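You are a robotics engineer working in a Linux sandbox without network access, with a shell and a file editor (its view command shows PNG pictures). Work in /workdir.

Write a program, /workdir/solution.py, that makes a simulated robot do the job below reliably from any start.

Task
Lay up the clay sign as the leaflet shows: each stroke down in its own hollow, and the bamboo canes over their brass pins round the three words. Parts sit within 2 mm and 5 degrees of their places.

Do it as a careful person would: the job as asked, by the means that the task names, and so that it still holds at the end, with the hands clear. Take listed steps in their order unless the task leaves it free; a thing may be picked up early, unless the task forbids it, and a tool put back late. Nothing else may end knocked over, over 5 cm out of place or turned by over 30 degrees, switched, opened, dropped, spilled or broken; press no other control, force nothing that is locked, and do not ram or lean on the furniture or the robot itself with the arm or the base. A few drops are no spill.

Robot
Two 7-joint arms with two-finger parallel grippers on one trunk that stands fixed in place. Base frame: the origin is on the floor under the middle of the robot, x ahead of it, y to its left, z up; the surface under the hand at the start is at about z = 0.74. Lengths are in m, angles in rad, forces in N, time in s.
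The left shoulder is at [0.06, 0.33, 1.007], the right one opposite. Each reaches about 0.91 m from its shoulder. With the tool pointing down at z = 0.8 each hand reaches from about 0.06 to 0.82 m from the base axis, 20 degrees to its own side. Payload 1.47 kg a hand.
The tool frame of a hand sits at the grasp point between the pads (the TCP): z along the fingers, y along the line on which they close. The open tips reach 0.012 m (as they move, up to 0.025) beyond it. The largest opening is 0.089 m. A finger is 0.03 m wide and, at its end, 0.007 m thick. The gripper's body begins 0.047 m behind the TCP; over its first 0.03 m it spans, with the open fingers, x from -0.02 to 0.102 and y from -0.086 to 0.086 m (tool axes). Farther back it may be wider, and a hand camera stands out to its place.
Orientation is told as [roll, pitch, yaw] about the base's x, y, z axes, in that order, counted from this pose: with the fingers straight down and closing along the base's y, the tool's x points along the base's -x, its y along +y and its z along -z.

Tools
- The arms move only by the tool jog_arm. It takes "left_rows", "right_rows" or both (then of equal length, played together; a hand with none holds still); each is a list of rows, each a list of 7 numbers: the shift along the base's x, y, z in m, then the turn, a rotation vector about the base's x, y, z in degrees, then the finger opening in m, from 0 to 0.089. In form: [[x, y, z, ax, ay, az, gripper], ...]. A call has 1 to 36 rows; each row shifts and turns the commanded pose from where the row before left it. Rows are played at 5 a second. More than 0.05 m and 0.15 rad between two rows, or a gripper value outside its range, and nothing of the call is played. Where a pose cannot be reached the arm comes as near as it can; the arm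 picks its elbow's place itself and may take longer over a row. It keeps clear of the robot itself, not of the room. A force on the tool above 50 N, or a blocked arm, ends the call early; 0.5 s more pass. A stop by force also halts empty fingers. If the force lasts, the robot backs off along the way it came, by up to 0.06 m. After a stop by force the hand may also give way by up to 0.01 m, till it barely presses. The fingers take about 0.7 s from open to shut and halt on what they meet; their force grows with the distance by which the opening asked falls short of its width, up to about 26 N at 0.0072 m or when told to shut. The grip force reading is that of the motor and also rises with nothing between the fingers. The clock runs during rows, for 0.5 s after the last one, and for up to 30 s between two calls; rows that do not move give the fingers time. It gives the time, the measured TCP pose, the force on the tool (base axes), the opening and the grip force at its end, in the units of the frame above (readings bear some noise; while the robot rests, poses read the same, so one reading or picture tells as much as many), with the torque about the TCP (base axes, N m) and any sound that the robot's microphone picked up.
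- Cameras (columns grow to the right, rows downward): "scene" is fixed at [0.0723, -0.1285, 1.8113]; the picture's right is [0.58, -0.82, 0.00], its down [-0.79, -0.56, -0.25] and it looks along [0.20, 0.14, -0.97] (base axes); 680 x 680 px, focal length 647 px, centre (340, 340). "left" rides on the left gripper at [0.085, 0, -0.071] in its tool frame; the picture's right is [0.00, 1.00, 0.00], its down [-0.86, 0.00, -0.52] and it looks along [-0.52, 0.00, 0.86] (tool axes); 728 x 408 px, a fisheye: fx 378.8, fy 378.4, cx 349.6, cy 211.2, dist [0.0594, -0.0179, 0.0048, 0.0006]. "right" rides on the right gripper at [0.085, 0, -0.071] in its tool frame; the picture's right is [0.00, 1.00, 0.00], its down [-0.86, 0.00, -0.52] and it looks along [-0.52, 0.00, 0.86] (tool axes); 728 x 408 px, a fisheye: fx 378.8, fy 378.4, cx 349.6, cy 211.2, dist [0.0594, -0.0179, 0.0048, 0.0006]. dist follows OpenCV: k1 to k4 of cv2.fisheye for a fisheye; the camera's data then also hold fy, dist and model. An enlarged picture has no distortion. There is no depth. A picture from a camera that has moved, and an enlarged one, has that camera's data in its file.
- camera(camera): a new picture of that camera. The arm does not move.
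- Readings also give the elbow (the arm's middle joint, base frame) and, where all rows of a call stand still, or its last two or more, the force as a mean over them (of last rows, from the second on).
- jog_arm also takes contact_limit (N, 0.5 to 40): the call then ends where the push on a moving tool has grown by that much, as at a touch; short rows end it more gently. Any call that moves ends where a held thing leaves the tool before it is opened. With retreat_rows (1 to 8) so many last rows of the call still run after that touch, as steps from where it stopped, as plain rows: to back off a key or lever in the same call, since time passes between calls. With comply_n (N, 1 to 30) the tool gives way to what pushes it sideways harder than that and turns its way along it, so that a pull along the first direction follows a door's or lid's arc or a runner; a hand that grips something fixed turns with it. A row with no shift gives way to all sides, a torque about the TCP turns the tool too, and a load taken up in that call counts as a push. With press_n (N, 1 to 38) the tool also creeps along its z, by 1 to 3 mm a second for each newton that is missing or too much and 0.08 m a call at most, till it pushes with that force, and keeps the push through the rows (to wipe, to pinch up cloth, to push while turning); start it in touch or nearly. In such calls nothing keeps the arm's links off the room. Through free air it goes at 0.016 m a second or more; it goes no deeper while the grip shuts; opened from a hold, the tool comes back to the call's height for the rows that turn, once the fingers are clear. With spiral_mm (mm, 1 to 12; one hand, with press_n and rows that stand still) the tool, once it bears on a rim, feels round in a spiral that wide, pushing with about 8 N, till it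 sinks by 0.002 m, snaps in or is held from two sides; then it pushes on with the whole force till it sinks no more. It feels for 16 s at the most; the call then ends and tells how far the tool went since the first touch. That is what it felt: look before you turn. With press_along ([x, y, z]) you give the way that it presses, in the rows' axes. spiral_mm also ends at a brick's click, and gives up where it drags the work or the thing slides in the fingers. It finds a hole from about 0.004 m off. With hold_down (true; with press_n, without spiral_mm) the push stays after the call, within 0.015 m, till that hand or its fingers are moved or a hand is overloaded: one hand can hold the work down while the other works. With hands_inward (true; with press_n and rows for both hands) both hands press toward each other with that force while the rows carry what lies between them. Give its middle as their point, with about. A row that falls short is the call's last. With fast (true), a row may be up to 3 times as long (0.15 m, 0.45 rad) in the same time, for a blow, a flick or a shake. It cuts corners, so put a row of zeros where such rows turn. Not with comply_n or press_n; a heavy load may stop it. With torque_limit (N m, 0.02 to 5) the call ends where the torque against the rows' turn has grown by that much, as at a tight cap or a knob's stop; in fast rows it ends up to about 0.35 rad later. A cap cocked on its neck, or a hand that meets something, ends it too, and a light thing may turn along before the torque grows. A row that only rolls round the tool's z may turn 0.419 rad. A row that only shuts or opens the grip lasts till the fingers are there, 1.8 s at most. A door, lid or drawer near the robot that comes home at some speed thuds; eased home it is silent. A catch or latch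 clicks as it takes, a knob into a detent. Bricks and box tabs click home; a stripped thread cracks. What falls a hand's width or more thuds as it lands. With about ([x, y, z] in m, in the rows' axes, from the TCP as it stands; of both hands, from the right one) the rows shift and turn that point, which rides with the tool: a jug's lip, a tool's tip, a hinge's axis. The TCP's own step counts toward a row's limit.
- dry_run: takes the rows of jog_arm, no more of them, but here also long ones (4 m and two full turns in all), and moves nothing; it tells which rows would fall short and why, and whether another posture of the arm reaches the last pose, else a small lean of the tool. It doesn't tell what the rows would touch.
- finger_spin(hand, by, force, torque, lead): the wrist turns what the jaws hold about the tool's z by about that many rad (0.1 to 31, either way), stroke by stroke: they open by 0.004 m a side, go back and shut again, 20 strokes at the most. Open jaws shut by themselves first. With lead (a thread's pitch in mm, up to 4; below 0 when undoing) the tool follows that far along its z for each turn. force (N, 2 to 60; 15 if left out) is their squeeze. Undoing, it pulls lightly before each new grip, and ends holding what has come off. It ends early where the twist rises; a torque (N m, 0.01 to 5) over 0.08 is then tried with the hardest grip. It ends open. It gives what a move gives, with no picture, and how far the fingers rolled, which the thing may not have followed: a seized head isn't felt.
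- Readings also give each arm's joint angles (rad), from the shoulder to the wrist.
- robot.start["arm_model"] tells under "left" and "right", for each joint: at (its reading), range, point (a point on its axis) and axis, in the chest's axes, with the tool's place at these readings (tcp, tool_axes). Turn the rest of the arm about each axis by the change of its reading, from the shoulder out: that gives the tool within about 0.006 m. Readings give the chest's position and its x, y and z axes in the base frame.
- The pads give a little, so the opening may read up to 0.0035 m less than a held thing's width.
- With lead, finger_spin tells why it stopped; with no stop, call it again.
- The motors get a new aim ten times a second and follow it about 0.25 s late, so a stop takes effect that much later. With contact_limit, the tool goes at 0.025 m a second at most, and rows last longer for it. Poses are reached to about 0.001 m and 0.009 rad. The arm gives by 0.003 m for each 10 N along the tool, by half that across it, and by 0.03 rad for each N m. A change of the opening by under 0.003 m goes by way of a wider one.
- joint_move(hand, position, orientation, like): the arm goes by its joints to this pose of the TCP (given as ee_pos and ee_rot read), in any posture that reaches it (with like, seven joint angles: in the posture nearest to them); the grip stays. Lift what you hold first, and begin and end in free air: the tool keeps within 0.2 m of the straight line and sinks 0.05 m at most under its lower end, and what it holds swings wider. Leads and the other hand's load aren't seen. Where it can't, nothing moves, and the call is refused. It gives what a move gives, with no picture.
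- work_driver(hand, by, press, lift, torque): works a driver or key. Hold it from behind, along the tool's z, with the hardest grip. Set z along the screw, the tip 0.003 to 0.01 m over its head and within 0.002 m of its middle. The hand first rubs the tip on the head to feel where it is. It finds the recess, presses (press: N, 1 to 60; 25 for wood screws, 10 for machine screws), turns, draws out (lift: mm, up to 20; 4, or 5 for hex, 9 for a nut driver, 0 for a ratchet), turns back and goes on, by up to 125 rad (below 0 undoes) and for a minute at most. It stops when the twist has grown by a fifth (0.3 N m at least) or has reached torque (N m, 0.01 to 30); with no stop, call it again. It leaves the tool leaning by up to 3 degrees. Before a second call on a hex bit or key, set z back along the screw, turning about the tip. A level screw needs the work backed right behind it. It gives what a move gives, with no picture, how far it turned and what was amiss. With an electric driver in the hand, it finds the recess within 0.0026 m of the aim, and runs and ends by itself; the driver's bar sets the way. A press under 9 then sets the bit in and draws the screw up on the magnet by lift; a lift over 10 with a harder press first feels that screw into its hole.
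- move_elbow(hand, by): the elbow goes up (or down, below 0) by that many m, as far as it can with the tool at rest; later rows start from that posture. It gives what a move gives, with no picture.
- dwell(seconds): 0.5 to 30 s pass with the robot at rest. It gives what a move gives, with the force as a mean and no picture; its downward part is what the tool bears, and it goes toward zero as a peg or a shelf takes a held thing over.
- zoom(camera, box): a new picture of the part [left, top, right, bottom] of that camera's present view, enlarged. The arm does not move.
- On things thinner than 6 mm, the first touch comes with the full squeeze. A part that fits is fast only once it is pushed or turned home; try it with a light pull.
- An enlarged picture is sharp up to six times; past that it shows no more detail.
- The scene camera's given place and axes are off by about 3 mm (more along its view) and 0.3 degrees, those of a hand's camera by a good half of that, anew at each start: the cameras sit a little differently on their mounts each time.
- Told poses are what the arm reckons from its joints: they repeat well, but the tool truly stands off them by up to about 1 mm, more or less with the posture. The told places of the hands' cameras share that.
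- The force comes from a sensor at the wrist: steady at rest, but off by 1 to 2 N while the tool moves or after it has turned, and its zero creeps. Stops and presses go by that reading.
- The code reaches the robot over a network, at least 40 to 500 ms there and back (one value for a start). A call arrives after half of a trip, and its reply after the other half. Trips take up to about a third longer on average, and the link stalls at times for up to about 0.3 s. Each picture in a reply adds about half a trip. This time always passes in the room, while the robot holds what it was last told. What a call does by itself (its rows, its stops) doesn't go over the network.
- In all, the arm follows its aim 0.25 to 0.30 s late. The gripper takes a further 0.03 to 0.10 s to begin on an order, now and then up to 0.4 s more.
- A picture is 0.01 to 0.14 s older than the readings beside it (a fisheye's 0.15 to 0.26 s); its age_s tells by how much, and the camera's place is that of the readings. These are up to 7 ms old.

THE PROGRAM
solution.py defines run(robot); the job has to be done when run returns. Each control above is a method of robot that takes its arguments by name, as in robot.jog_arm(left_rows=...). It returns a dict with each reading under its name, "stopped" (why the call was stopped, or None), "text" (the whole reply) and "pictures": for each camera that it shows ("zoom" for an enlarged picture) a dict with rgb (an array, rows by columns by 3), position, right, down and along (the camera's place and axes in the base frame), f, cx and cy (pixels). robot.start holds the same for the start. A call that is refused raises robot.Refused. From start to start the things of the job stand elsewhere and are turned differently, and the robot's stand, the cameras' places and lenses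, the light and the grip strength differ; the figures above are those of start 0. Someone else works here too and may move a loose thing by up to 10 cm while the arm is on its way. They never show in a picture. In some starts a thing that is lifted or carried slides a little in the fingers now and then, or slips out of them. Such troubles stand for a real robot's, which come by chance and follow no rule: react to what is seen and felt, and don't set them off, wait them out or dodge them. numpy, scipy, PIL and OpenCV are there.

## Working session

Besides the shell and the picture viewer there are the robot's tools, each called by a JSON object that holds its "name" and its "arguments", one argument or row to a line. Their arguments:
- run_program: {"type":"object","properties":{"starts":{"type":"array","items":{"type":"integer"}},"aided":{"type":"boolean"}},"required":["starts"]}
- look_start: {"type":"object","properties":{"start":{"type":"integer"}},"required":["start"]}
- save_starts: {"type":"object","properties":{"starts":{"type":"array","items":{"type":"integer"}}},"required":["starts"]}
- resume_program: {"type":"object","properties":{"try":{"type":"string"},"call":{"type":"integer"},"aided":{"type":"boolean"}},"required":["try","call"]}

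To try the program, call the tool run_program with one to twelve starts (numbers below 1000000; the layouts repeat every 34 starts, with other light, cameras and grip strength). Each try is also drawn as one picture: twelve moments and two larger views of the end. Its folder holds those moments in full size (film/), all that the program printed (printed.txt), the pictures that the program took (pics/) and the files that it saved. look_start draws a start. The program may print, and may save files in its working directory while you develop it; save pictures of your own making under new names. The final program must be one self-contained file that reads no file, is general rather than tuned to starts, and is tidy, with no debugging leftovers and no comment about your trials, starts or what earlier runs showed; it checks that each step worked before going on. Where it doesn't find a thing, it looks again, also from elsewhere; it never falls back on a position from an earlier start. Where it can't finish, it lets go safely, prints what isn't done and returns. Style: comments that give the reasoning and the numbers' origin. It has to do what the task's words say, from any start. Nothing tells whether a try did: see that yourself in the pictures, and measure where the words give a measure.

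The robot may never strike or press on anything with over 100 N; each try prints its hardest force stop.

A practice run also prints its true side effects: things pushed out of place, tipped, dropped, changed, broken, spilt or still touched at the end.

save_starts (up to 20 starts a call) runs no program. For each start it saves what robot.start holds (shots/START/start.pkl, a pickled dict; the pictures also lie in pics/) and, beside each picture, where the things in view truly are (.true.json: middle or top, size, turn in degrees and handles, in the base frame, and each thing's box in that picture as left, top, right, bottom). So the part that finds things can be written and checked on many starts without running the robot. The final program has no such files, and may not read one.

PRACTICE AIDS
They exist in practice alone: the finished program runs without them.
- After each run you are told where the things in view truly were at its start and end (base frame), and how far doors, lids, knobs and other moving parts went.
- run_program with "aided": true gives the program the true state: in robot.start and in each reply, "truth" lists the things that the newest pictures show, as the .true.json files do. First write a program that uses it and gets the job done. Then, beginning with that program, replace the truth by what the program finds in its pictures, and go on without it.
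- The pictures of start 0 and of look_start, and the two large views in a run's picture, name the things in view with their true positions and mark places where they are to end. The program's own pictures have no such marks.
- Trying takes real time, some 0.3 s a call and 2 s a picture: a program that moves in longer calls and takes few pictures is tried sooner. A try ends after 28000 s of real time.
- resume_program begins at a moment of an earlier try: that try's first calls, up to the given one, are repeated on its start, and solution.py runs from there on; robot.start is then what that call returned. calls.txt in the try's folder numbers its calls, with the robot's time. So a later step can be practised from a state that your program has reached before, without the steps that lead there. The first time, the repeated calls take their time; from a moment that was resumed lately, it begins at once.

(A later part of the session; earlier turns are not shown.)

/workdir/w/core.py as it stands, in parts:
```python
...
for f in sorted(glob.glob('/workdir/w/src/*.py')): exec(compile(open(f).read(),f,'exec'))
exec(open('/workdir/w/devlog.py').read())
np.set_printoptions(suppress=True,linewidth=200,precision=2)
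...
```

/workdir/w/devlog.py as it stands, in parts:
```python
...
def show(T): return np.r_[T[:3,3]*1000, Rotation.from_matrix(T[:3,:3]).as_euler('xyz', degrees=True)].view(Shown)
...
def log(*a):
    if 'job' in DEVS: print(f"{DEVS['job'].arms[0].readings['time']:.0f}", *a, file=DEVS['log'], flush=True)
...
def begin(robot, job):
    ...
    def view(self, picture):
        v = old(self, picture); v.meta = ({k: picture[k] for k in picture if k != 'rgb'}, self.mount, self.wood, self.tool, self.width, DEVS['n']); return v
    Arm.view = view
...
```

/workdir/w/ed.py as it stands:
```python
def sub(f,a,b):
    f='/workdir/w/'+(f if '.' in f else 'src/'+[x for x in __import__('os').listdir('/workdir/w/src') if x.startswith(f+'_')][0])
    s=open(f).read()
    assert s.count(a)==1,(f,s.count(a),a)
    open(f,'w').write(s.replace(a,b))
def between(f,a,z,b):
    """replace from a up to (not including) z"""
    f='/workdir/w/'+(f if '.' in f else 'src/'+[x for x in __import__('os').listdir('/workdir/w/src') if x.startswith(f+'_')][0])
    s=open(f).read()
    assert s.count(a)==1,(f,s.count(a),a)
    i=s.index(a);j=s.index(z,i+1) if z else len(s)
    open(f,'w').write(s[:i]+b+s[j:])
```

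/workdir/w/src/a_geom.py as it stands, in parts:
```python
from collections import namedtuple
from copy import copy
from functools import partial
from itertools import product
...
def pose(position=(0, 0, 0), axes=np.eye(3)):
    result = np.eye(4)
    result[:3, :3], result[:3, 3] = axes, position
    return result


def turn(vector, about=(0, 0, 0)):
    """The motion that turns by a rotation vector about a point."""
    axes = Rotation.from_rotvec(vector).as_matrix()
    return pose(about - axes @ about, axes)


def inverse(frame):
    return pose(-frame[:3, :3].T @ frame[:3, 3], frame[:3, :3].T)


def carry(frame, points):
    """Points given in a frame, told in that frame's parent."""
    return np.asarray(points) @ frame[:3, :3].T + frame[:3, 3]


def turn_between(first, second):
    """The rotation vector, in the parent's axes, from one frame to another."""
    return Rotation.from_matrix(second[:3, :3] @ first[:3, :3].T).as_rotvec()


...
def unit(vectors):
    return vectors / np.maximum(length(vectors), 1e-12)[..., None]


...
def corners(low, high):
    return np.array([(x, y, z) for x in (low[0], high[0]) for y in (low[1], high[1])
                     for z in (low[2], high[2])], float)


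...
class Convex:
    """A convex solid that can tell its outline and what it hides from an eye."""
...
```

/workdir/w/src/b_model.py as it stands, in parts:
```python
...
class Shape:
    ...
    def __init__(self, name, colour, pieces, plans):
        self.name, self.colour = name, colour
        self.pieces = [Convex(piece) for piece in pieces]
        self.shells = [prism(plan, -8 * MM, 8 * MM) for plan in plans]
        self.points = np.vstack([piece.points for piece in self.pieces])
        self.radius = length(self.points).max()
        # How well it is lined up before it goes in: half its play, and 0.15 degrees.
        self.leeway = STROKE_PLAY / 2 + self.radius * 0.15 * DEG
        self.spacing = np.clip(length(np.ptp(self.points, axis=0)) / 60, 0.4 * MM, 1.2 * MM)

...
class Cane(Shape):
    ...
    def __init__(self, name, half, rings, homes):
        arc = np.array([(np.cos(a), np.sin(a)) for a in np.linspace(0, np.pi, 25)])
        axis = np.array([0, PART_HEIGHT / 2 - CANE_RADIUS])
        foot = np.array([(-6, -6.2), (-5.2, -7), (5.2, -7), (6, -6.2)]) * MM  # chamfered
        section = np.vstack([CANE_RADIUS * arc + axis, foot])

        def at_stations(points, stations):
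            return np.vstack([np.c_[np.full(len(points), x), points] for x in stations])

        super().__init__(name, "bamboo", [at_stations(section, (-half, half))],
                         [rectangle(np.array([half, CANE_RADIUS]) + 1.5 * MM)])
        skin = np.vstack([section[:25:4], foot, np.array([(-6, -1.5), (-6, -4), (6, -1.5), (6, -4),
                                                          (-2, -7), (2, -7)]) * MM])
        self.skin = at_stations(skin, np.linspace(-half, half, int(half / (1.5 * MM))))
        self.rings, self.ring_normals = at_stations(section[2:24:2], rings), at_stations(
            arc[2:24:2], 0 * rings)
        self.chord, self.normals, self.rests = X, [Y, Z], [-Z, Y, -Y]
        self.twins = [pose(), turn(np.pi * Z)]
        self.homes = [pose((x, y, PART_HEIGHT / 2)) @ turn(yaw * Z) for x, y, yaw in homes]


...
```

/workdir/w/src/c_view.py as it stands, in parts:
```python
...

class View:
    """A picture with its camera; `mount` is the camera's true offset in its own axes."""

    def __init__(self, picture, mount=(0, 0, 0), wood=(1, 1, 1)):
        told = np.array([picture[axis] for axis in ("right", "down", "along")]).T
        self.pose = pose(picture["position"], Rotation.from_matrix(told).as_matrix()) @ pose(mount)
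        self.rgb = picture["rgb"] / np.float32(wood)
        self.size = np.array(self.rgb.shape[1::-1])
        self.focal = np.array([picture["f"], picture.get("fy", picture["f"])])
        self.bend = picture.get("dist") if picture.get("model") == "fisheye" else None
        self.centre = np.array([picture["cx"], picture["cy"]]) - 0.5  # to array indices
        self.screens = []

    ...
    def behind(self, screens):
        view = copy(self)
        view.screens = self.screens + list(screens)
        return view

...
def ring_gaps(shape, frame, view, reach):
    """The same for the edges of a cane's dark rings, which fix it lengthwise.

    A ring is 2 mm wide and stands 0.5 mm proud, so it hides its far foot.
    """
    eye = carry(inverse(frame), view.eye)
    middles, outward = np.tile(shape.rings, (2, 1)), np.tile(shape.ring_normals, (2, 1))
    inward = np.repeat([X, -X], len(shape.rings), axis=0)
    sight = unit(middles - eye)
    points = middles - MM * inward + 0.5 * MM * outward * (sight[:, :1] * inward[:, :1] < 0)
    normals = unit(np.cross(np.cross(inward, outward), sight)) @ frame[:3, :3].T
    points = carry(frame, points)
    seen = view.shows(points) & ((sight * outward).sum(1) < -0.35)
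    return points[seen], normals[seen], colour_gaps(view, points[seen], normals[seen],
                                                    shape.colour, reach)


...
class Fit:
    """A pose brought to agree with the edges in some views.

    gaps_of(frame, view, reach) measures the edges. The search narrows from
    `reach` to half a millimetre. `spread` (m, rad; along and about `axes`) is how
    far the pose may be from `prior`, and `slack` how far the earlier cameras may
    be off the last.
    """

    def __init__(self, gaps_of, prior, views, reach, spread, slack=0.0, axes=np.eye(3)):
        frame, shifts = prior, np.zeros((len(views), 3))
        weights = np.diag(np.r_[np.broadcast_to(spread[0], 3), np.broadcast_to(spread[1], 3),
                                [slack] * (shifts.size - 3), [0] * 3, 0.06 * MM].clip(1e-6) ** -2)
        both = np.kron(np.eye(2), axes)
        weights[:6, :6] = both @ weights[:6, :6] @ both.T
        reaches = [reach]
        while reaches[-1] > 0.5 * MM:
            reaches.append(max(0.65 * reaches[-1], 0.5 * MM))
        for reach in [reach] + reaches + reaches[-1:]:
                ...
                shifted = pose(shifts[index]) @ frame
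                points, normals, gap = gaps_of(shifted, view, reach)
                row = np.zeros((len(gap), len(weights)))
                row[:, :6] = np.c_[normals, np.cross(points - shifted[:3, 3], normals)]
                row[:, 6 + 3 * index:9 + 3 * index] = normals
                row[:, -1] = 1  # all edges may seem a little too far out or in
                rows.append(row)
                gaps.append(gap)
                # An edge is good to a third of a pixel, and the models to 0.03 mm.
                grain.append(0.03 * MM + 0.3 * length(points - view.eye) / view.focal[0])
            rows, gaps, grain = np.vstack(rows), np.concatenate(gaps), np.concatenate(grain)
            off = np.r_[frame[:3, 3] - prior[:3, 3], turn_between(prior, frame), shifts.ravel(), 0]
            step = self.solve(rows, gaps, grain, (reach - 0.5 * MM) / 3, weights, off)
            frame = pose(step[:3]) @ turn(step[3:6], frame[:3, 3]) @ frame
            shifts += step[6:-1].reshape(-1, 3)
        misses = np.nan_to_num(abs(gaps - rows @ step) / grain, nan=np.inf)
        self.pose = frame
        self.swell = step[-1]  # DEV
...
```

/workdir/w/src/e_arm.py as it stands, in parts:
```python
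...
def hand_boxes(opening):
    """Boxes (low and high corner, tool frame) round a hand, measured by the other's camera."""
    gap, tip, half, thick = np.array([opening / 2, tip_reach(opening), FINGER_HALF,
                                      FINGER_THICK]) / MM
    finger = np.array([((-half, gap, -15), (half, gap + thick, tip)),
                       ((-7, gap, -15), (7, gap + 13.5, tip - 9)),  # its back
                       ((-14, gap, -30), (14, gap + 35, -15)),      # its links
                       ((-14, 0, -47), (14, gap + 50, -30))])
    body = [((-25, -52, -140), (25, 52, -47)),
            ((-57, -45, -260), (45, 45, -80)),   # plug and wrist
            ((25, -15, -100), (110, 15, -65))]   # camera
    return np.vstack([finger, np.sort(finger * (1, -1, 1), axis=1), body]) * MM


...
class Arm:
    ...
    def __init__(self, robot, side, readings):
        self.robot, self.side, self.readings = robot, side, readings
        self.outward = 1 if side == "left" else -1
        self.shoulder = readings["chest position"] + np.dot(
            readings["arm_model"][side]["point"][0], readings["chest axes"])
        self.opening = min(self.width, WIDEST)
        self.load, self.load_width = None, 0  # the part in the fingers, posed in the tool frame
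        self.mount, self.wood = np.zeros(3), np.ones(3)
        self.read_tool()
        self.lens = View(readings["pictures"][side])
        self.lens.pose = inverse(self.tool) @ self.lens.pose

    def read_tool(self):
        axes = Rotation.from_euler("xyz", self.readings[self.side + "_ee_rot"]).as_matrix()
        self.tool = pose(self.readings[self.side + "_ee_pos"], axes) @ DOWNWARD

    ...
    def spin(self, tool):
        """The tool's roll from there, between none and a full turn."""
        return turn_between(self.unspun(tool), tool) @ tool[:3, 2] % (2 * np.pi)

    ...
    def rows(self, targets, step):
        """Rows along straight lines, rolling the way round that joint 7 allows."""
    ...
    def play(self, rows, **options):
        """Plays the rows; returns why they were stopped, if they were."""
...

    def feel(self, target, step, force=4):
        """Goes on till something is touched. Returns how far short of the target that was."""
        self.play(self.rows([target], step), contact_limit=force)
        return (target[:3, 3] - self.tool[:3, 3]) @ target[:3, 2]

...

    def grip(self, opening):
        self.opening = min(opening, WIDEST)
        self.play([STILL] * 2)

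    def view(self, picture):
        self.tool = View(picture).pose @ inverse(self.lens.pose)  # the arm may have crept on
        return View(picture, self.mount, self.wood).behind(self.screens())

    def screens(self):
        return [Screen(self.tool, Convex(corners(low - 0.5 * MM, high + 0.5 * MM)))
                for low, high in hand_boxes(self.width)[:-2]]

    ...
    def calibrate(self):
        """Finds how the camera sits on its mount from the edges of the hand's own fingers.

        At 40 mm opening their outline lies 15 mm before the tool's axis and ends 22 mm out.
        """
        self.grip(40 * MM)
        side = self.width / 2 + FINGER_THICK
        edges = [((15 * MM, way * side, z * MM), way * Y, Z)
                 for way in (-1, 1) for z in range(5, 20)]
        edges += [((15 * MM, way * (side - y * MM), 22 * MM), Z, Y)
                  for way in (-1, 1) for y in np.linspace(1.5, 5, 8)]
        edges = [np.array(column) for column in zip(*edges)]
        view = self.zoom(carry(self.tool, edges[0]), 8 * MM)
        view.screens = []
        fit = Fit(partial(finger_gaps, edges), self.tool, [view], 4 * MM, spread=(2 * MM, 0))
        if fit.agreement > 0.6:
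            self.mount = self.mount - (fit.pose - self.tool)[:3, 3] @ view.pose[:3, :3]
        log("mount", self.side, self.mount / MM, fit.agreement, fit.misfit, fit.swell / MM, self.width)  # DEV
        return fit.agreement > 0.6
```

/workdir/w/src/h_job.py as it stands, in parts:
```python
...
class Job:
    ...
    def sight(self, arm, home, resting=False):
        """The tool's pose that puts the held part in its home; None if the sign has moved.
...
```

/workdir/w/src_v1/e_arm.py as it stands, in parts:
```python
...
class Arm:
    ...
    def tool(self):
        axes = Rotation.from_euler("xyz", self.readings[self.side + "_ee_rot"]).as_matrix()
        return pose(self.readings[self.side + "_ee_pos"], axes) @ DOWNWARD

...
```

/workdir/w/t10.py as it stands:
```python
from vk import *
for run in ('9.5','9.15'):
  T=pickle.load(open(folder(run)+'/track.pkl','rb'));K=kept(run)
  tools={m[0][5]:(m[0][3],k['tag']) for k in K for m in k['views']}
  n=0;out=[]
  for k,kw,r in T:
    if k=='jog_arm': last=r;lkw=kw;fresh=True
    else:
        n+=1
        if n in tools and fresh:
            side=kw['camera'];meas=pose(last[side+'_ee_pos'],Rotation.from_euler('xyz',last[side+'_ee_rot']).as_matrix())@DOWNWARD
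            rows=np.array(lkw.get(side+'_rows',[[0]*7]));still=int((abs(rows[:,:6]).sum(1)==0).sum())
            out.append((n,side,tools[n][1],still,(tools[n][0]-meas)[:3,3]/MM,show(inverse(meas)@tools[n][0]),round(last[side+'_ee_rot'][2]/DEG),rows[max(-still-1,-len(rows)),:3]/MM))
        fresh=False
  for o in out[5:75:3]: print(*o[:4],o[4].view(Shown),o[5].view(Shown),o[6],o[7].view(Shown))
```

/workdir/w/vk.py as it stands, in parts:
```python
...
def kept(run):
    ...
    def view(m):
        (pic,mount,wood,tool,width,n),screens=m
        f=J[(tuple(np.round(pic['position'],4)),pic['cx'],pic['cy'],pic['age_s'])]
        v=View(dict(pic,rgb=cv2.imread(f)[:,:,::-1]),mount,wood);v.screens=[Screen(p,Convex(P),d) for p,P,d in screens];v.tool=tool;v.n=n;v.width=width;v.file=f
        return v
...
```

{"name": "run_program", "arguments": {
  "starts": [15],
  "aided": true
}}

```text
start 15: the program ran to its end; ended at 5 s after 4 calls; force stops 0; side effects: none; picture: runs/010_start15/film.png
truly, at the start (base frame, m): three-square sign middle [0.475, 0.11, 0.756], turned -90.0 degrees; long straight green stroke middle [0.405, 0.42, 0.753], turned 170.0 degrees; angled green stroke middle [0.347, 0.364, 0.753], turned 105.0 degrees; short straight green stroke middle [0.473, 0.404, 0.753], turned 88.0 degrees; hooked blue stroke middle [0.391, -0.228, 0.754], turned -19.0 degrees; angled blue stroke middle [0.279, 0.487, 0.753], turned -141.0 degrees; short blue stroke middle [0.242, -0.105, 0.754], turned -79.0 degrees; curved blue stroke middle [0.614, 0.391, 0.747], turned 52.0 degrees; drop red stroke middle [0.273, -0.18, 0.754], turned -143.0 degrees; short red stroke middle [0.249, 0.355, 0.753], turned -143.0 degrees; long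 curved red stroke middle [0.459, -0.231, 0.754], turned 178.0 degrees; curved red stroke middle [0.423, -0.131, 0.754], turned 57.0 degrees; short bamboo cane middle [0.36, 0.255, 0.753], turned -90.0 degrees; short bamboo cane middle [0.36, 0.11, 0.753], turned -90.0 degrees; short bamboo cane middle [0.36, -0.035, 0.754], turned -90.0 degrees; short bamboo cane middle [0.264, -0.287, 0.754], turned -139.0 degrees
truly, at the end (base frame, m): three-square sign middle [0.475, 0.11, 0.756], turned -90.0 degrees; long straight green stroke middle [0.405, 0.42, 0.753], turned 170.0 degrees; angled green stroke middle [0.347, 0.364, 0.753], turned 105.0 degrees; short straight green stroke middle [0.473, 0.404, 0.753], turned 88.0 degrees; hooked blue stroke middle [0.391, -0.228, 0.754], turned -19.0 degrees; angled blue stroke middle [0.279, 0.487, 0.753], turned -141.0 degrees; short blue stroke middle [0.242, -0.105, 0.754], turned -79.0 degrees; curved blue stroke middle [0.614, 0.391, 0.747], turned 52.0 degrees; drop red stroke middle [0.273, -0.18, 0.754], turned -143.0 degrees; short red stroke middle [0.249, 0.355, 0.753], turned -143.0 degrees; long curved red stroke middle [0.459, -0.231, 0.754], turned 178.0 degrees; curved red stroke middle [0.423, -0.131, 0.754], turned 57.0 degrees; short bamboo cane middle [0.36, 0.255, 0.753], turned -90.0 degrees; short bamboo cane middle [0.36, 0.11, 0.753], turned -90.0 degrees; short bamboo cane middle [0.36, -0.035, 0.754], turned -90.0 degrees; short bamboo cane middle [0.264, -0.287, 0.754], turned -139.0 degrees
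start 0.0 [1.473, -0.63, -0.841, 2.089, -0.457, 1.511, -2.374] [0.789, -0.267, -0.127, 2.04, -0.035, 1.365, -2.468] [0.4127, 0.2095, 1.0669] [0.3812, -0.0892, 1.0627] None
elbow 1.8 [0.49, -0.365, -0.133, 2.115, -0.047, 1.388, -2.766] [0.789, -0.267, -0.127, 2.04, -0.035, 1.365, -2.468] [0.4127, 0.2092, 1.0666] [0.3812, -0.0892, 1.0628] None
time: 1.8
left_ee_pos: [0.4127, 0.2092, 1.0666]
left_ee_rot: [0.0, 0.0, 0.0]
left_ft_force: [-0.2, 0.4, -0.2]
left_moment: [-0.07, -0.02, 0.0]
left_gripper_width: 0.0889
left_grip_force: 0.0
left_join ... es: [0.789, -0.267, -0.127, 2.04, -0.035, 1.365, -2.468]
right_elbow: [0.0459, -0.3541, 1.3031]
chest position: [0.0001, -0.0001, 1.007]
chest axes: [[1.0, 0.0, 0.0], [0.0, 1.0, 0.0], [0.0, 0.0, 1.0]]
elbow 2.8 [0.492, -0.365, -0.134, 2.114, -0.049, 1.388, -2.765] [0.789, -0.267, -0.127, 2.04, -0.035, 1.365, -2.468] [0.4127, 0.2095, 1.067] [0.3811, -0.0892, 1.0627] None
joint 3.9 [0.492, -0.365, -0.134, 2.114, -0.049, 1.389, -2.765] [0.705, -0.265, -0.054, 2.04, -0.014, 1.365, -2.485] [0.4128, 0.2095, 1.0669] [0.3813, -0.0893, 1.0627] None
jog 5.0 [0.485, -0.234, -0.166, 1.997, -0.038, 1.377, -2.808] [0.684, -0.154, -0.087, 1.932, -0.012, 1.363, -2.541] [0.4532, 0.2097, 1.0672] [0.4211, -0.0888, 1.0628] None
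```

```bash
cd /workdir/w; python t10.py | cut -c1-140
```

```text
29 left inspect 3 [0 -0.2 0.2] [-0.1 0.2 -0.2 -0.1 0 0] -137 [-11 26.5 -0.1]
33 left inspect 3 [0.2 0.1 0.1] [0.2 0.1 -0.1 0 0 0.1] -142 [-8.3 27.1 -0.3]
36 left seated 2 [-0.1 -0.1 0.1] [0.1 0.1 -0.1 0 0 0.1] 90 [-26.6 10 0]
39 left sight 3 [0.1 -0.3 0] [0.1 0.3 0 0 0.1 0] 180 [26.1 -30.1 -0.8]
42 left seated 2 [-0.1 -0.2 0.1] [-0.1 0.2 -0.1 -0.1 0 0.1] 180 [-10.2 -26.6 0]
45 left sight 4 [0 0.1 0] [0 -0.1 0 -0.1 0.1 0] 180 [20.8 -27.7 -1.8]
48 left inspect 3 [-0.2 0.5 0] [0.4 0.4 -0.1 0 0 0] -23 [4.6 14.5 -0.5]
51 left sight 1 [0.1 0 0.4] [0.1 0 -0.4 0 0.1 0] 159 [0 0 -3]
54 right inspect 3 [-0.7 -0.1 -0.2] [0 0.7 0.2 0 0 0] 94 [27.5 -8.5 0.3]
57 right sight 1 [-0.3 -0.8 -0.3] [-0.3 0.8 0.3 0 0.1 0] -180 [0 0 -3]
60 right sight 1 [-0.9 -1 -0.3] [-0.9 1 0.3 0 0.1 0] 180 [0 0 -3]
63 right seated 2 [-0.7 -0.8 -0.3] [-0.7 0.8 0.3 0 0 0] 180 [-10.2 -26.6 0]
66 left sight 2 [-0.3 0.1 -0.1] [0.1 0.3 0.1 0 0 0] 53 [0 0 0]
69 left sight 0 [0 0 0.7] [0 0 -0.7 0 0 0.1] 54 [0 0 -1.4]
72 left inspect 3 [-0.5 -0.2 0.1] [0.1 0.5 -0.1 0 0.1 0] 98 [27.7 -6.4 -0.2]
75 left inspect 3 [-0.1 -0.1 0.3] [0.1 0.1 -0.3 0 0 0] 97 [27.6 -6.2 0]
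78 left seated 2 [-0.1 0 0.2] [0 0.1 -0.2 0 0 0.1] 54 [-15.4 23.9 0]
81 left sight 4 [-0.1 0 0.1] [0 0.1 -0.1 0 0.1 0] 140 [2 17.5 -0.7]
84 left sight 1 [-0.1 -0.3 0.2] [0.1 0.3 -0.2 -0.1 0 0] 139 [0 0 -3]
87 right inspect 3 [-0.3 -1 -0.4] [-0.7 0.8 0.4 0 0 0] -157 [-0.9 28.7 -0.3]
90 right sight 1 [-1 -0.8 -0.2] [-1 0.9 0.2 0 0.1 0] 178 [0 0 -3]
93 right sight 1 [-0.9 -0.8 -0.2] [-0.8 0.9 0.2 0 0.1 0] 176 [0 0 -3]
96 right sight 4 [-0.7 -0.7 -0.2] [-0.7 0.7 0.2 0 0.1 0] 179 [2.8 23 -1.3]
99 right sight 1 [-0.9 -0.8 -0.2] [-0.9 0.8 0.2 0 0 0.1] 178 [0 0 -3]
30 left inspect 3 [-0.2 0.1 0.2] [0.1 -0.2 -0.2 -0.1 0 -0.1] -74 [-28.4 2.1 -0.2]
33 left seated 2 [0.1 0.2 -0.3] [-0.2 -0.1 0.3 -0.1 0 -0.1] 90 [-26.6 10.1 0]
36 left sight 4 [-0.2 0 0.2] [-0.2 0 -0.2 -0.1 -0.1 -0.1] 180 [6.2 -14.1 -0.7]
39 left inspect 4 [-0.1 -0.1 -0.2] [-0.1 0.1 0.2 -0.1 -0.1 -0.1] 178 [-1.6 34.1 -1.2]
42 left sight 1 [-0.4 0.1 -0.2] [-0.4 -0.1 0.2 -0.1 0 0] 180 [0 0 -3]
45 left inspect 3 [-0.5 0 -0.3] [-0.2 0.4 0.3 -0.1 0.1 -0.1] 109 [28.3 -0.8 -0.4]
49 left inspect 3 [-0.3 0 0.3] [-0.1 0.3 -0.3 -0.1 0 0] 116 [28.2 2.8 0]
52 left sight 1 [-0.1 0.1 0.2] [-0.2 -0.1 -0.2 -0.1 0 0] 160 [0 0 -3]
56 left inspect 4 [-0.5 -0.4 0.2] [-0.5 -0.3 -0.2 -0.1 -0.1 0] -109 [10.1 -36.5 -9.5]
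59 left sight 1 [-0.1 -0.1 0] [-0.1 0.1 0 -0.1 -0.1 -0.1] -180 [0 0 -3]
62 left sight 0 [0 -0.1 0.2] [0 0.1 -0.2 0 -0.1 0] -180 [0 0 -1.5]
65 left inspect 3 [-0.3 -0.3 0.2] [-0.4 0.1 -0.1 0 0 0] -156 [27.5 0 0]
68 left sight 1 [0.1 -0.2 0] [0.1 -0.2 0 -0.1 0.1 -0.1] 64 [0 0 -3]
71 left sight 4 [0.1 -0.1 -0.2] [0 -0.1 0.2 0 0.1 -0.1] 55 [-2.1 -36.7 -0.9]
74 left seated 2 [-0.2 0 -0.1] [0.1 0.2 0.1 0 0 0] 55 [-16.1 23.5 0]
77 right sight 3 [0 -0.6 -0.2] [0.4 0.5 0.2 -0.1 0 0] 141 [25.8 24.3 -1.1]
80 right sight 1 [-0.2 -0.9 0.2] [0.4 0.8 -0.3 -0.1 0 0] 141 [0 0 -3]
83 right wide 4 [-0.4 -0.6 0.1] [0.6 0.4 -0.1 -0.1 0 0] 90 [0 -8.7 35.9]
87 left sight 4 [-0.2 0.1 -0.2] [-0.2 0 0.2 -0.1 0 -0.1] 141 [1.1 -1.8 -10.4]
90 left sight 1 [0.1 0 -0.2] [0.1 -0.1 0.2 -0.1 0 0] 139 [0 0 -3]
95 right inspect 3 [-0.1 -0.9 -0.2] [0.6 0.6 0.2 -0.1 0.1 0] 126 [-16 -23.4 0.1]
98 right inspect 4 [-0.2 -0.8 0.1] [0.5 0.6 -0.1 0 0 0] 126 [-27.3 -7.2 1.5]
101 right inspect 3 [-0.2 -0.5 0.1] [0.2 0.5 -0.1 -0.1 0 0.1] 141 [-20.4 -22.5 0.1]
104 right sight 1 [-0.1 -0.9 0] [0.5 0.7 0 0 0 0] 139 [0 0 -3]
```

```bash
cd /workdir/w; cp -r src src_v2; cat > e1.py <<'E'
from ed import *
between('c','class View:','        self.rgb = picture','''def told_pose(picture):
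    axes = np.array([picture[axis] for axis in ("right", "down", "along")]).T
    return pose(picture["position"], Rotation.from_matrix(axes).as_matrix())


class View:
    """A picture, balanced to the colour of the wood, with its camera's pose."""

    def __init__(self, picture, frame, wood=(1, 1, 1)):
        self.pose = frame
''')
sub('c','''    be off the last.
    """

    def __init__(self, gaps_of, prior, views, reach, spread, slack=0.0, axes=np.eye(3)):
''','''    be off the last. An edge is good to a third of a pixel and to `blur`.
    """

    def __init__(self, gaps_of, prior, views, reach, spread, slack=0.0, axes=np.eye(3),
                 blur=0.03 * MM):
''')
sub('c','''                # An edge is good to a third of a pixel, and the models to 0.03 mm.
                grain.append(0.03 * MM + ''','''                grain.append(blur + ''')
sub('c','A ring is 2 mm wide','A ring is 1.5 mm wide')
sub('c','''    points = middles - MM * inward + 0.5 * MM * outward * (sight[:, :1] * inward[:, :1] < 0)
''','''    far_side = sight[:, :1] * inward[:, :1] < 0
    points = middles - 0.75 * MM * inward + 0.5 * MM * outward * far_side
''')
sub('b','''        self.rings, self.ring_normals = at_stations(section[2:24:2], rings), at_stations(
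            arc[2:24:2], 0 * rings)
''','''        flanks = np.array([(y, z) for y in (-6, 6) for z in (-1, -3, -5)]) * MM
        self.rings = at_stations(np.vstack([section[:25:2], flanks]), rings)
        self.ring_normals = at_stations(np.vstack([arc[::2], unit(flanks * (1, 0))]), 0 * rings)
''')
sub('e','''        self.mount, self.wood = np.zeros(3), np.ones(3)
        self.read_tool()
        self.lens = View(readings["pictures"][side])
        self.lens.pose = inverse(self.tool) @ self.lens.pose
''','''        self.wood = np.ones(3)
        self.read_tool()
        picture = readings["pictures"][side]
        self.lens = View(picture, inverse(self.tool) @ told_pose(picture))  # in the tool frame
''')
sub('e','''        self.tool = View(picture).pose @ inverse(self.lens.pose)  # the arm may have crept on
        return View(picture, self.mount, self.wood).behind(self.screens())
''','''        return View(picture, self.tool @ self.lens.pose, self.wood).behind(self.screens())
''')
sub('e','''            self.mount = self.mount - (fit.pose - self.tool)[:3, 3] @ view.pose[:3, :3]
        log("mount", self.side, self.mount / MM, fit.agreement, fit.misfit, fit.swell / MM, self.width)  # DEV
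''','''            self.lens.pose = inverse(fit.pose) @ view.pose
        log("mount", self.side, show(inverse(self.tool) @ fit.pose), f"{fit.agreement:.2f}")  # DEV
''')
sub('e','''                       ((-14, gap, -30), (14, gap + 35, -15)),      # its links
''','''                       ((-14, gap + 8, -30), (14, gap + 35, -15)),  # its links
''')
between('e','    def feel(self','    def grip(self','''    def feel(self, *targets, step, force=4):
        """Goes on till something is touched. Returns how far short of the end that was."""
        self.play(self.rows(targets, step), contact_limit=force)
        return (targets[-1][:3, 3] - self.tool[:3, 3]) @ targets[-1][:3, 2]

    @property
    def twisted(self):
        """Rows let the elbow drift aside, and beyond this joint 1 may run out of range."""
        return abs(self.readings[self.side + "_joint angles"][2]) > 0.7

    def straighten(self):
        """Brings the elbow back on top. The hand strays by some 50 mm on the way."""
        x, y, _ = carry(self.tool, -WRIST_BEHIND * Z) - self.shoulder
        heading, roll = self.outward * np.array([-np.arctan2(y, x), np.pi - self.spin(self.tool)])
        with suppress(self.robot.Refused):
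            self.readings.update(self.robot.joint_move(
                hand=self.side, position=self.readings[self.side + "_ee_pos"],
                orientation=self.readings[self.side + "_ee_rot"],
                like=[float(heading), 0, 0, 2, 0, 1, float(roll)]))
            self.read_tool()
        log("straightened", self.side, np.array(self.readings[self.side + "_joint angles"]))  # DEV

''')
sub('a','from copy import copy\n','from contextlib import suppress\nfrom copy import copy\n')
sub('b','''        # How well it is lined up before it goes in: half its play, and 0.15 degrees.
        self.leeway = STROKE_PLAY / 2 + self.radius * 0.15 * DEG
''','')
sub('devlog.py',"v.meta = ({k: picture[k] for k in picture if k != 'rgb'}, self.mount,","v.meta = ({k: picture[k] for k in picture if k != 'rgb'}, v.pose,")
sub('vk.py',"v=View(dict(pic,rgb=cv2.imread(f)[:,:,::-1]),mount,wood)","v=View(dict(pic,rgb=cv2.imread(f)[:,:,::-1]),mount if np.ndim(mount)==2 else told_pose(pic)@pose(mount),wood)")
E
python e1.py; python - <<'E'
import pickle,json,glob
print(open(sorted(glob.glob('/workdir/shots/24/pics/*scene.true.json'))[0]).read()[:1200])
import os
print(os.listdir('/workdir/runs/009_start15'), sorted(os.listdir('/workdir/runs/009_start15/pics'))[100:106])
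E
```

```text
{"time_s": 0.0, "things": [{"name": "three-square sign", "centre": [0.525, 0.21, 0.756], "size": [0.406, 0.154, 0.019], "yaw": -90.0, "tilt": 0, "foot_top_z": [0.746, 0.765], "box": [230, 189, 504, 370]}, {"name": "long straight green stroke", "centre": [0.383, 0.553, 0.753], "size": [0.011, 0.062, 0.014], "yaw": 90.0, "tilt": 0, "foot_top_z": [0.746, 0.76], "box": [118, 226, 145, 263]}, {"name": "angled green stroke", "centre": [0.554, 0.507, 0.753], "size": [0.062, 0.05, 0.014], "yaw": -108.0, "tilt": 0, "foot_top_z": [0.746, 0.76]}, {"name": "short straight green stroke", "centre": [0.722, 0.458, 0.747], "size": [0.011, 0.05, 0.014], "yaw": -49.0, "tilt": 0, "foot_top_z": [0.74, 0.754], "box": [284, 88, 296, 118]}, {"name": "hooked blue stroke", "centre": [0.464, -0.086, 0.753], "size": [0.022, 0.087, 0.014], "yaw": 87.0, "tilt": 0, "foot_top_z": [0.746, 0.76], "box": [500, 361, 538, 413]}, {"name": "angled blue stroke", "centre": [0.299, 0.557, 0.753], "size": [0.035, 0.048, 0.014], "yaw": -170.0, "tilt": 0, "foot_top_z": [0.746, 0.76], "box": [90, 273, 118, 303]}, {"name": "short blue stroke", "centre": [0.418, -0.2, 0.75], "size": [0.026, 0.025, 0.014], "yaw": -96.0, "tilt": 
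['log.txt', 'film', 'track.pkl', 'calls.txt', 'solution.py', 'kept.pkl', 'printed.txt', 'pics', 'film.png'] ['121_zoom.json', '121_zoom.png', '124_zoom.json', '124_zoom.png', '131_zoom.json', '131_zoom.png']
```

```bash
cd /workdir/w; cat > t13.py <<'E'
from vk import *
blur=float(sys.argv[1])*MM
def hand_screens(tool,w): return [Screen(tool,Convex(corners(lo-.5*MM,hi+.5*MM))) for lo,hi in hand_boxes(w)[:-2]]
def held(shape,prior,view,tool):
    measure=partial(fit_part,shape,prior,[view],axes=tool[:3,:3],blur=blur)
    still=measure(reach=1.5*MM,spread=((1*MM,.3*MM,0),(0,0,.02)))
    slid=measure(reach=10*MM,spread=((6*MM,.3*MM,2*MM),(0,.05,.02)))
    return still,slid
for run in ('9.15','9.5'):
  last=None
  for k in kept(run):
    first=last!='sight';last=k['tag']
    if k['tag']!='sight' or not k['shape'] or not (first or k['n'] in (59,68,78)): continue
    v=k['get']()[0];v.screens=hand_screens(v.tool,v.width)+v.screens[9:];T=v.tool;sh=k['shape']
    rel=lambda a,b:np.r_[((a-b)[:3,3]@T[:3,:3]/MM)[[0,2]],(turn_between(b,a)@T[:3,:3]/DEG)[1]].view(Shown)
    a,b=held(sh,k['prior'],v,T);ref=a.pose
    out=f"{k['n']} {sh.name[:11]} {a.count} {a.misfit:.1f}/{b.misfit:.1f} {rel(a.pose,k['prior'])[0]:.1f} {rel(b.pose,ref)}"
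    for dx,dz,p in ((3,0,0),(-6,0,0),(0,-3,0),(0,0,5)):
        a,b=held(sh,T@pose((dx*MM,0,dz*MM))@turn(p*DEG*Y,20*MM*Z)@inverse(T)@ref,v,T)
        out+=f" | {a.misfit:.0f}/{b.misfit:.0f} {rel(b.pose,ref)}"
    print(out)
E
time python t13.py 0.15
```

```text
31 angled gree 70 0.3/0.3 -0.3 [0.1 -0.1 0] | 0/0 [0.1 -0.1 0] | 23/0 [-0.1 0.1 -0.2] | 13/0 [0.5 -0.7 0.7] | 12/0 [0.3 -0.5 0.6]
36 long green  51 0.3/0.2 -0.2 [-0.2 0.3 -0.6] | 15/0 [-0.1 0.2 -0.5] | 17/0 [-0.4 0.6 -0.9] | 7/0 [0.7 -1 0.7] | 7/0 [0.4 -0.6 0.5]
41 short green 49 0.3/0.2 0.1 [-0.4 0.5 -0.6] | 16/1 [-0.3 0.4 -0.5] | 30/1 [-0.6 0.8 -1] | 9/0 [0.9 -1.1 0.9] | 9/0 [0.4 -0.6 0.8]
50 angled blue 133 3.0/2.6 -0.1 [-0.8 1 -0.5] | 3/3 [-0.8 1.1 -0.5] | 32/3 [-0.9 1.1 -0.4] | 10/3 [-0.6 0.8 0] | 6/3 [-0.5 0.8 0.8]
58 hooked blue 41 1.2/1.2 0.3 [-0.1 0.2 0.1] | 10/9 [0.2 -0.1 0.1] | 11/1 [-0.4 0.5 -0.1] | 4/2 [2 -1.8 1.2] | 3/2 [0.2 3.5 5.3]
59 hooked blue 39 3.6/5.4 -1.1 [0.5 0.9 2.3] | 12/1 [0.5 0.8 2.3] | 10/3 [-1.2 1 -0.5] | 14/6 [2.3 -1 2.9] | 2/1 [-0.9 2.6 2.4]
67 curved blue 21 2.3/2.2 -0.3 [0.1 -0.1 -0.1] | 26/1 [0.3 -0.3 0] | 33/1 [-0.6 0.6 -0.2] | 20/2 [2.4 -2.7 -0.2] | 1/1 [-1.2 2.3 5]
68 curved blue 33 24.1/7.7 -0.1 [-11.6 -0.6 0.5] | 22/24 [1.6 -0.2 0.2] | 22/8 [-12.5 0.2 0] | 27/12 [-8.4 -3.7 0.3] | 21/9 [-12.5 1.4 5.8]
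71 curved blue 37 2.9/2.9 -0.1 [-0.4 0.5 0.1] | 18/3 [0 0 0.6] | 24/4 [-0.6 0.8 -0.2] | 9/3 [1.5 -1.8 2.4] | 5/2 [0.9 -1.1 2.4]
77 short blue  31 2.7/1.3 -0.4 [-1.3 1.6 0.9] | 24/2 [-0.3 0.3 -0.1] | 34/1 [-1.4 1.9 0.8] | 28/2 [0.4 -0.1 2.2] | 1/1 [-0.6 1 4.7]
78 short blue  42 6.0/6.0 -0.4 [0 -0.1 0.2] | 24/6 [0.3 -0.4 0.3] | 28/6 [-0.2 0.2 0.4] | 6/5 [2 -2.4 -0.2] | 6/6 [-0.4 0.8 4.9]
87 short blue  36 1.4/1.1 -0.1 [-0.8 1 0.4] | 23/1 [-0.6 0.8 0.7] | 30/1 [-1 1.2 0.1] | 28/1 [0.7 -0.8 1.7] | 1/2 [-0.2 0.3 3.4]
100 short blue  32 1.9/1.6 -0.1 [-0.7 0.8 0.6] | 24/3 [-0.3 0.5 0.2] | 26/3 [-0.9 1.1 0.1] | 9/4 [1.1 -1.1 1.4] | 4/3 [0.1 -0.1 3.3]
103 short blue  43 2.4/2.1 -0.5 [-0.9 0.8 0] | 24/2 [-0.8 0.7 0.1] | 29/2 [-0.8 0.9 -0.5] | 26/2 [0.5 -0.6 1.6] | 4/3 [-0.3 0.2 2.7]
117 long red st 41 2.1/1.0 -0.2 [0.2 -0.7 -1.1] | 2/1 [0.3 -0.3 -0.2] | 27/1 [-0.2 0.1 -0.6] | 5/4 [1.6 -1.6 0.7] | 17/1 [-0.4 0.5 0.2]
123 curved red  64 1.1/0.4 0.3 [0.1 -0.1 0.5] | 1/0 [0.1 -0.1 0.6] | 26/0 [-0.1 0.1 0.5] | 4/0 [0.7 -0.9 1.4] | 3/0 [0.6 -0.8 1.8]
128 short red s 64 0.4/0.3 -0.0 [-0.3 0.3 0] | 0/0 [-0.1 0.1 0.3] | 22/0 [-0.3 0.4 0] | 6/0 [0.9 -1.1 1.7] | 4/0 [0.6 -0.7 1.9]
134 drop red st 81 0.2/0.1 0.2 [-0.6 0.8 -0.4] | 31/0 [-0.5 0.6 -0.5] | 34/0 [-0.7 1 -0.1] | 2/0 [0.4 -0.5 -1.7] | 1/0 [-1.2 1.5 2.8]
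139 short cane 145 2.5/1.7 -0.3 [0.6 -1 0.2] | 10/2 [3.5 -3.9 1.4] | 12/2 [0.6 -1 0.2] | 4/2 [0.7 -1.3 0.4] | 6/2 [0.7 -1.2 0.4]
144 short cane 145 3.4/2.9 -0.1 [0.6 -1 0.1] | 9/4 [3.2 -3.6 1.1] | 11/3 [0.5 -0.9 0] | 4/2 [0.7 -1.2 0.1] | 6/3 [0.6 -1.1 0.2]
149 short cane 98 3.9/3.1 0.1 [1.2 -1.4 0.1] | 10/3 [1.3 -1.4 0.2] | 12/3 [1 -1.2 0] | 4/2 [1.6 -1.7 0.4] | 8/2 [1.1 -1.3 0.3]
154 short cane 146 3.6/2.2 0.3 [0.6 -1.1 -0.1] | 9/4 [3.1 -3.6 0.8] | 11/2 [0.6 -1.1 -0.1] | 3/2 [0.7 -1.3 0] | 7/2 [0.7 -1.2 0]
160 short cane 151 1.9/1.5 0.3 [0.4 -0.7 0.5] | 8/3 [3.2 -3.3 1.4] | 13/2 [0.4 -0.6 0.5] | 7/2 [0.6 -0.8 0.6] | 8/2 [0.5 -0.7 0.5]
34 angled gree 67 0.4/0.5 -0.3 [-0.2 0.3 -0.4] | 0/0 [-0.1 0.1 -0.2] | 24/0 [-0.2 0.3 -0.3] | 10/1 [0.3 -0.4 0.4] | 13/0 [0.1 -0.1 0.3]
39 long green  60 0.3/0.3 0.1 [-0.1 0.1 -0.2] | 12/0 [0 0 -0.1] | 16/0 [-0.2 0.3 -0.5] | 7/1 [0.8 -1.1 0.8] | 6/0 [0.5 -0.7 0.7]
45 short green 43 0.6/0.4 -0.2 [-0.2 0.3 -0.1] | 0/0 [-0.1 0.1 0.1] | 29/0 [-0.4 0.4 -0.4] | 9/1 [1 -1.2 1.3] | 9/0 [0.3 -0.3 0.7]
50 angled blue 144 3.8/3.8 -0.3 [-1.2 1.2 -1] | 3/4 [-1.2 1.1 -0.9] | 26/4 [-1.4 1.4 -1.1] | 6/4 [-0.7 0.7 -0.6] | 8/4 [-1.2 1.1 -0.7]
55 hooked blue 38 3.4/4.8 0.1 [-0.3 0.4 0] | 12/2 [-0.2 -0.3 -0.9] | 14/3 [-1.1 0.5 -1.3] | 2/1 [1.5 -2 -0.2] | 6/6 [0.1 3.6 5.1]
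59 hooked blue 38 3.5/2.6 0.1 [0.3 -0.3 0] | 10/1 [0.7 -0.6 0.5] | 11/5 [-0.6 0.2 -0.7] | 9/2 [2 -2.4 -0.3] | 13/5 [0.5 2.8 4.9]
66 curved blue 38 4.4/3.7 -0.5 [-0.6 0.9 1.4] | 21/2 [-0.6 0.9 1.3] | 20/3 [-0.9 1.1 1.2] | 27/1 [1.5 -1.2 3.2] | 4/3 [-0.7 1.7 5]
68 curved blue 44 7.9/7.9 0.1 [-0.1 0.1 0] | 20/8 [0.2 -0.2 0] | 17/7 [-10.8 0.5 -0.3] | 15/9 [2.2 -2.5 0] | 10/10 [-0.8 1.6 3.7]
73 curved blue 36 4.5/2.5 -0.0 [0 0.2 1.2] | 26/2 [0 0.1 1.4] | 27/3 [-0.5 0.7 0.9] | 10/2 [1.3 -1.4 2.6] | 6/3 [0.5 -0.5 2.5]
76 curved blue 36 2.0/1.4 -0.1 [-0.2 0.3 0.6] | 18/1 [0.1 0 0.9] | 27/2 [-0.6 0.8 0.4] | 6/1 [1.3 -1.5 2.4] | 4/1 [0.8 -0.8 2.5]
81 short blue  36 1.7/1.5 -0.2 [-0.2 0.2 -0.7] | 22/1 [0.1 -0.1 -0.6] | 36/1 [-0.3 0.4 -0.8] | 3/1 [1.3 -1.6 0.7] | 2/2 [0.5 -0.5 2.7]
88 long red st 45 6.8/5.8 0.0 [0.1 -0.6 -1.5] | 7/7 [0.2 -0.4 -0.7] | 27/4 [-0.4 0.2 -1.1] | 8/7 [1.6 -1.8 0.3] | 19/7 [0.1 0.1 0.2]
96 long red st 47 8.6/7.5 0.5 [0.3 -1 -1.9] | 9/7 [0.2 -0.4 -0.8] | 31/8 [-0.3 0 -1.3] | 8/8 [1.2 -1.5 -0.3] | 21/8 [0.1 0.1 0.1]
105 curved red  72 2.1/2.1 0.3 [0.4 -0.4 0.3] | 3/2 [0.3 -0.3 0.1] | 23/2 [0 0 -0.2] | 10/3 [1.3 -1.5 1.3] | 10/3 [1.1 -1.3 1.6]
113 short red s 56 0.4/0.3 -0.2 [-0.2 0.2 -0.5] | 0/0 [-0.1 0.1 -0.3] | 27/0 [-0.4 0.4 -0.6] | 4/0 [0.9 -1 0.8] | 5/0 [0.4 -0.5 1.1]
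128 drop red st 50 14.8/15.4 0.4 [-0.7 0.9 0.7] | 14/15 [-0.6 0.9 0.5] | 35/15 [-0.8 1.1 0.4] | 22/16 [0.5 -0.6 0.6] | 14/14 [-0.4 0.6 4.8]
139 short cane 149 3.0/2.6 0.9 [0.3 -0.4 0.2] | 9/5 [3.2 -3.3 1.3] | 12/3 [0.2 -0.4 0.1] | 8/3 [0.4 -0.6 0.2] | 8/3 [0.3 -0.5 0.3]
143 short cane 150 3.1/2.6 0.0 [0.3 -0.5 0.2] | 9/4 [3.2 -3.5 1.4] | 12/2 [0.3 -0.5 0.2] | 6/3 [0.4 -0.7 0.3] | 8/3 [0.3 -0.5 0.3]
146 short cane 149 2.3/1.9 -0.0 [0.2 -0.4 0.2] | 9/4 [3.2 -3.3 1.4] | 13/2 [0.2 -0.3 0.1] | 7/2 [0.4 -0.6 0.3] | 8/2 [0.3 -0.4 0.2]
151 short cane 148 2.9/2.0 -0.1 [0.6 -1 0] | 10/3 [3.5 -3.8 1.2] | 12/2 [0.6 -1 0] | 4/2 [0.7 -1.1 0.1] | 7/2 [0.6 -1 0.2]
154 short cane 148 2.6/2.7 0.1 [0.5 -0.9 0] | 10/4 [3.5 -3.9 1.3] | 11/3 [0.5 -0.8 0] | 4/3 [0.6 -1.1 0] | 8/2 [0.5 -0.9 0.1]
161 short cane 151 3.6/3.2 -0.1 [0.5 -0.9 0.2] | 9/4 [2.7 -3.2 1.1] | 14/3 [0.5 -0.8 0.1] | 5/3 [0.5 -1 0.3] | 8/3 [0.5 -1 0.3]
164 short cane 151 3.0/2.7 0.0 [0.4 -0.8 0.1] | 11/3 [2.8 -3.3 1.2] | 13/3 [0.4 -0.8 0.1] | 7/3 [0.5 -1 0.2] | 8/3 [0.5 -0.9 0.2]
170 short cane 149 2.8/2.8 -0.1 [0.3 -0.6 0] | 10/3 [3.4 -3.7 1.4] | 12/3 [0.3 -0.5 0] | 6/2 [0.5 -1 0.3] | 7/3 [0.4 -0.7 0.1]
174 short cane 149 2.3/2.0 0.0 [0.4 -0.7 0.1] | 10/4 [3.3 -3.6 1.2] | 12/2 [0.3 -0.6 0] | 6/2 [0.5 -0.9 0.2] | 7/2 [0.4 -0.8 0.2]
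177 short cane 149 3.2/2.4 -0.0 [0.4 -0.7 0.1] | 10/4 [3.4 -3.6 1.3] | 12/2 [0.3 -0.6 0] | 4/3 [0.5 -0.9 0.2] | 7/3 [0.4 -0.7 0.2]
182 short cane 129 3.7/2.8 0.2 [0.4 -0.9 -0.5] | 8/5 [3.2 -2.5 -2.1] | 12/3 [0.4 -0.9 -0.5] | 5/3 [0.6 -1.2 -0.2] | 8/3 [0.5 -0.9 0]
185 short cane 129 2.9/2.2 -0.1 [0.5 -1 -0.4] | 7/4 [3.2 -2.5 -2.1] | 12/2 [0.4 -1 -0.5] | 5/2 [0.8 -1.4 -0.1] | 8/2 [0.7 -1.1 0.1]
188 short cane 128 3.3/2.4 -0.0 [0.4 -0.9 -0.4] | 7/5 [3.1 -2.4 -2.1] | 11/3 [0.4 -0.9 -0.5] | 5/3 [0.7 -1.2 -0.1] | 8/3 [0.6 -1.1 0.1]
193 short cane 139 2.2/1.0 0.1 [0.3 -0.7 -0.2] | 9/3 [3.4 -3.4 0.6] | 11/1 [0.3 -0.7 -0.2] | 4/1 [0.5 -0.9 0] | 8/1 [0.4 -0.8 0.1]
196 short cane 139 2.2/1.1 0.0 [0.3 -0.6 -0.2] | 9/4 [3.5 -3.4 0.5] | 11/1 [0.3 -0.6 -0.3] | 5/1 [0.5 -0.9 0] | 8/1 [0.4 -0.8 0.2]
200 short cane 138 2.0/1.3 0.0 [0.2 -0.5 -0.5] | 8/3 [3.3 -3.3 0.6] | 11/1 [0.2 -0.5 -0.5] | 4/1 [0.3 -0.7 -0.3] | 7/1 [0.3 -0.5 -0.1]
real	0m37.037s
user	0m20.886s
sys	0m0.220s
```

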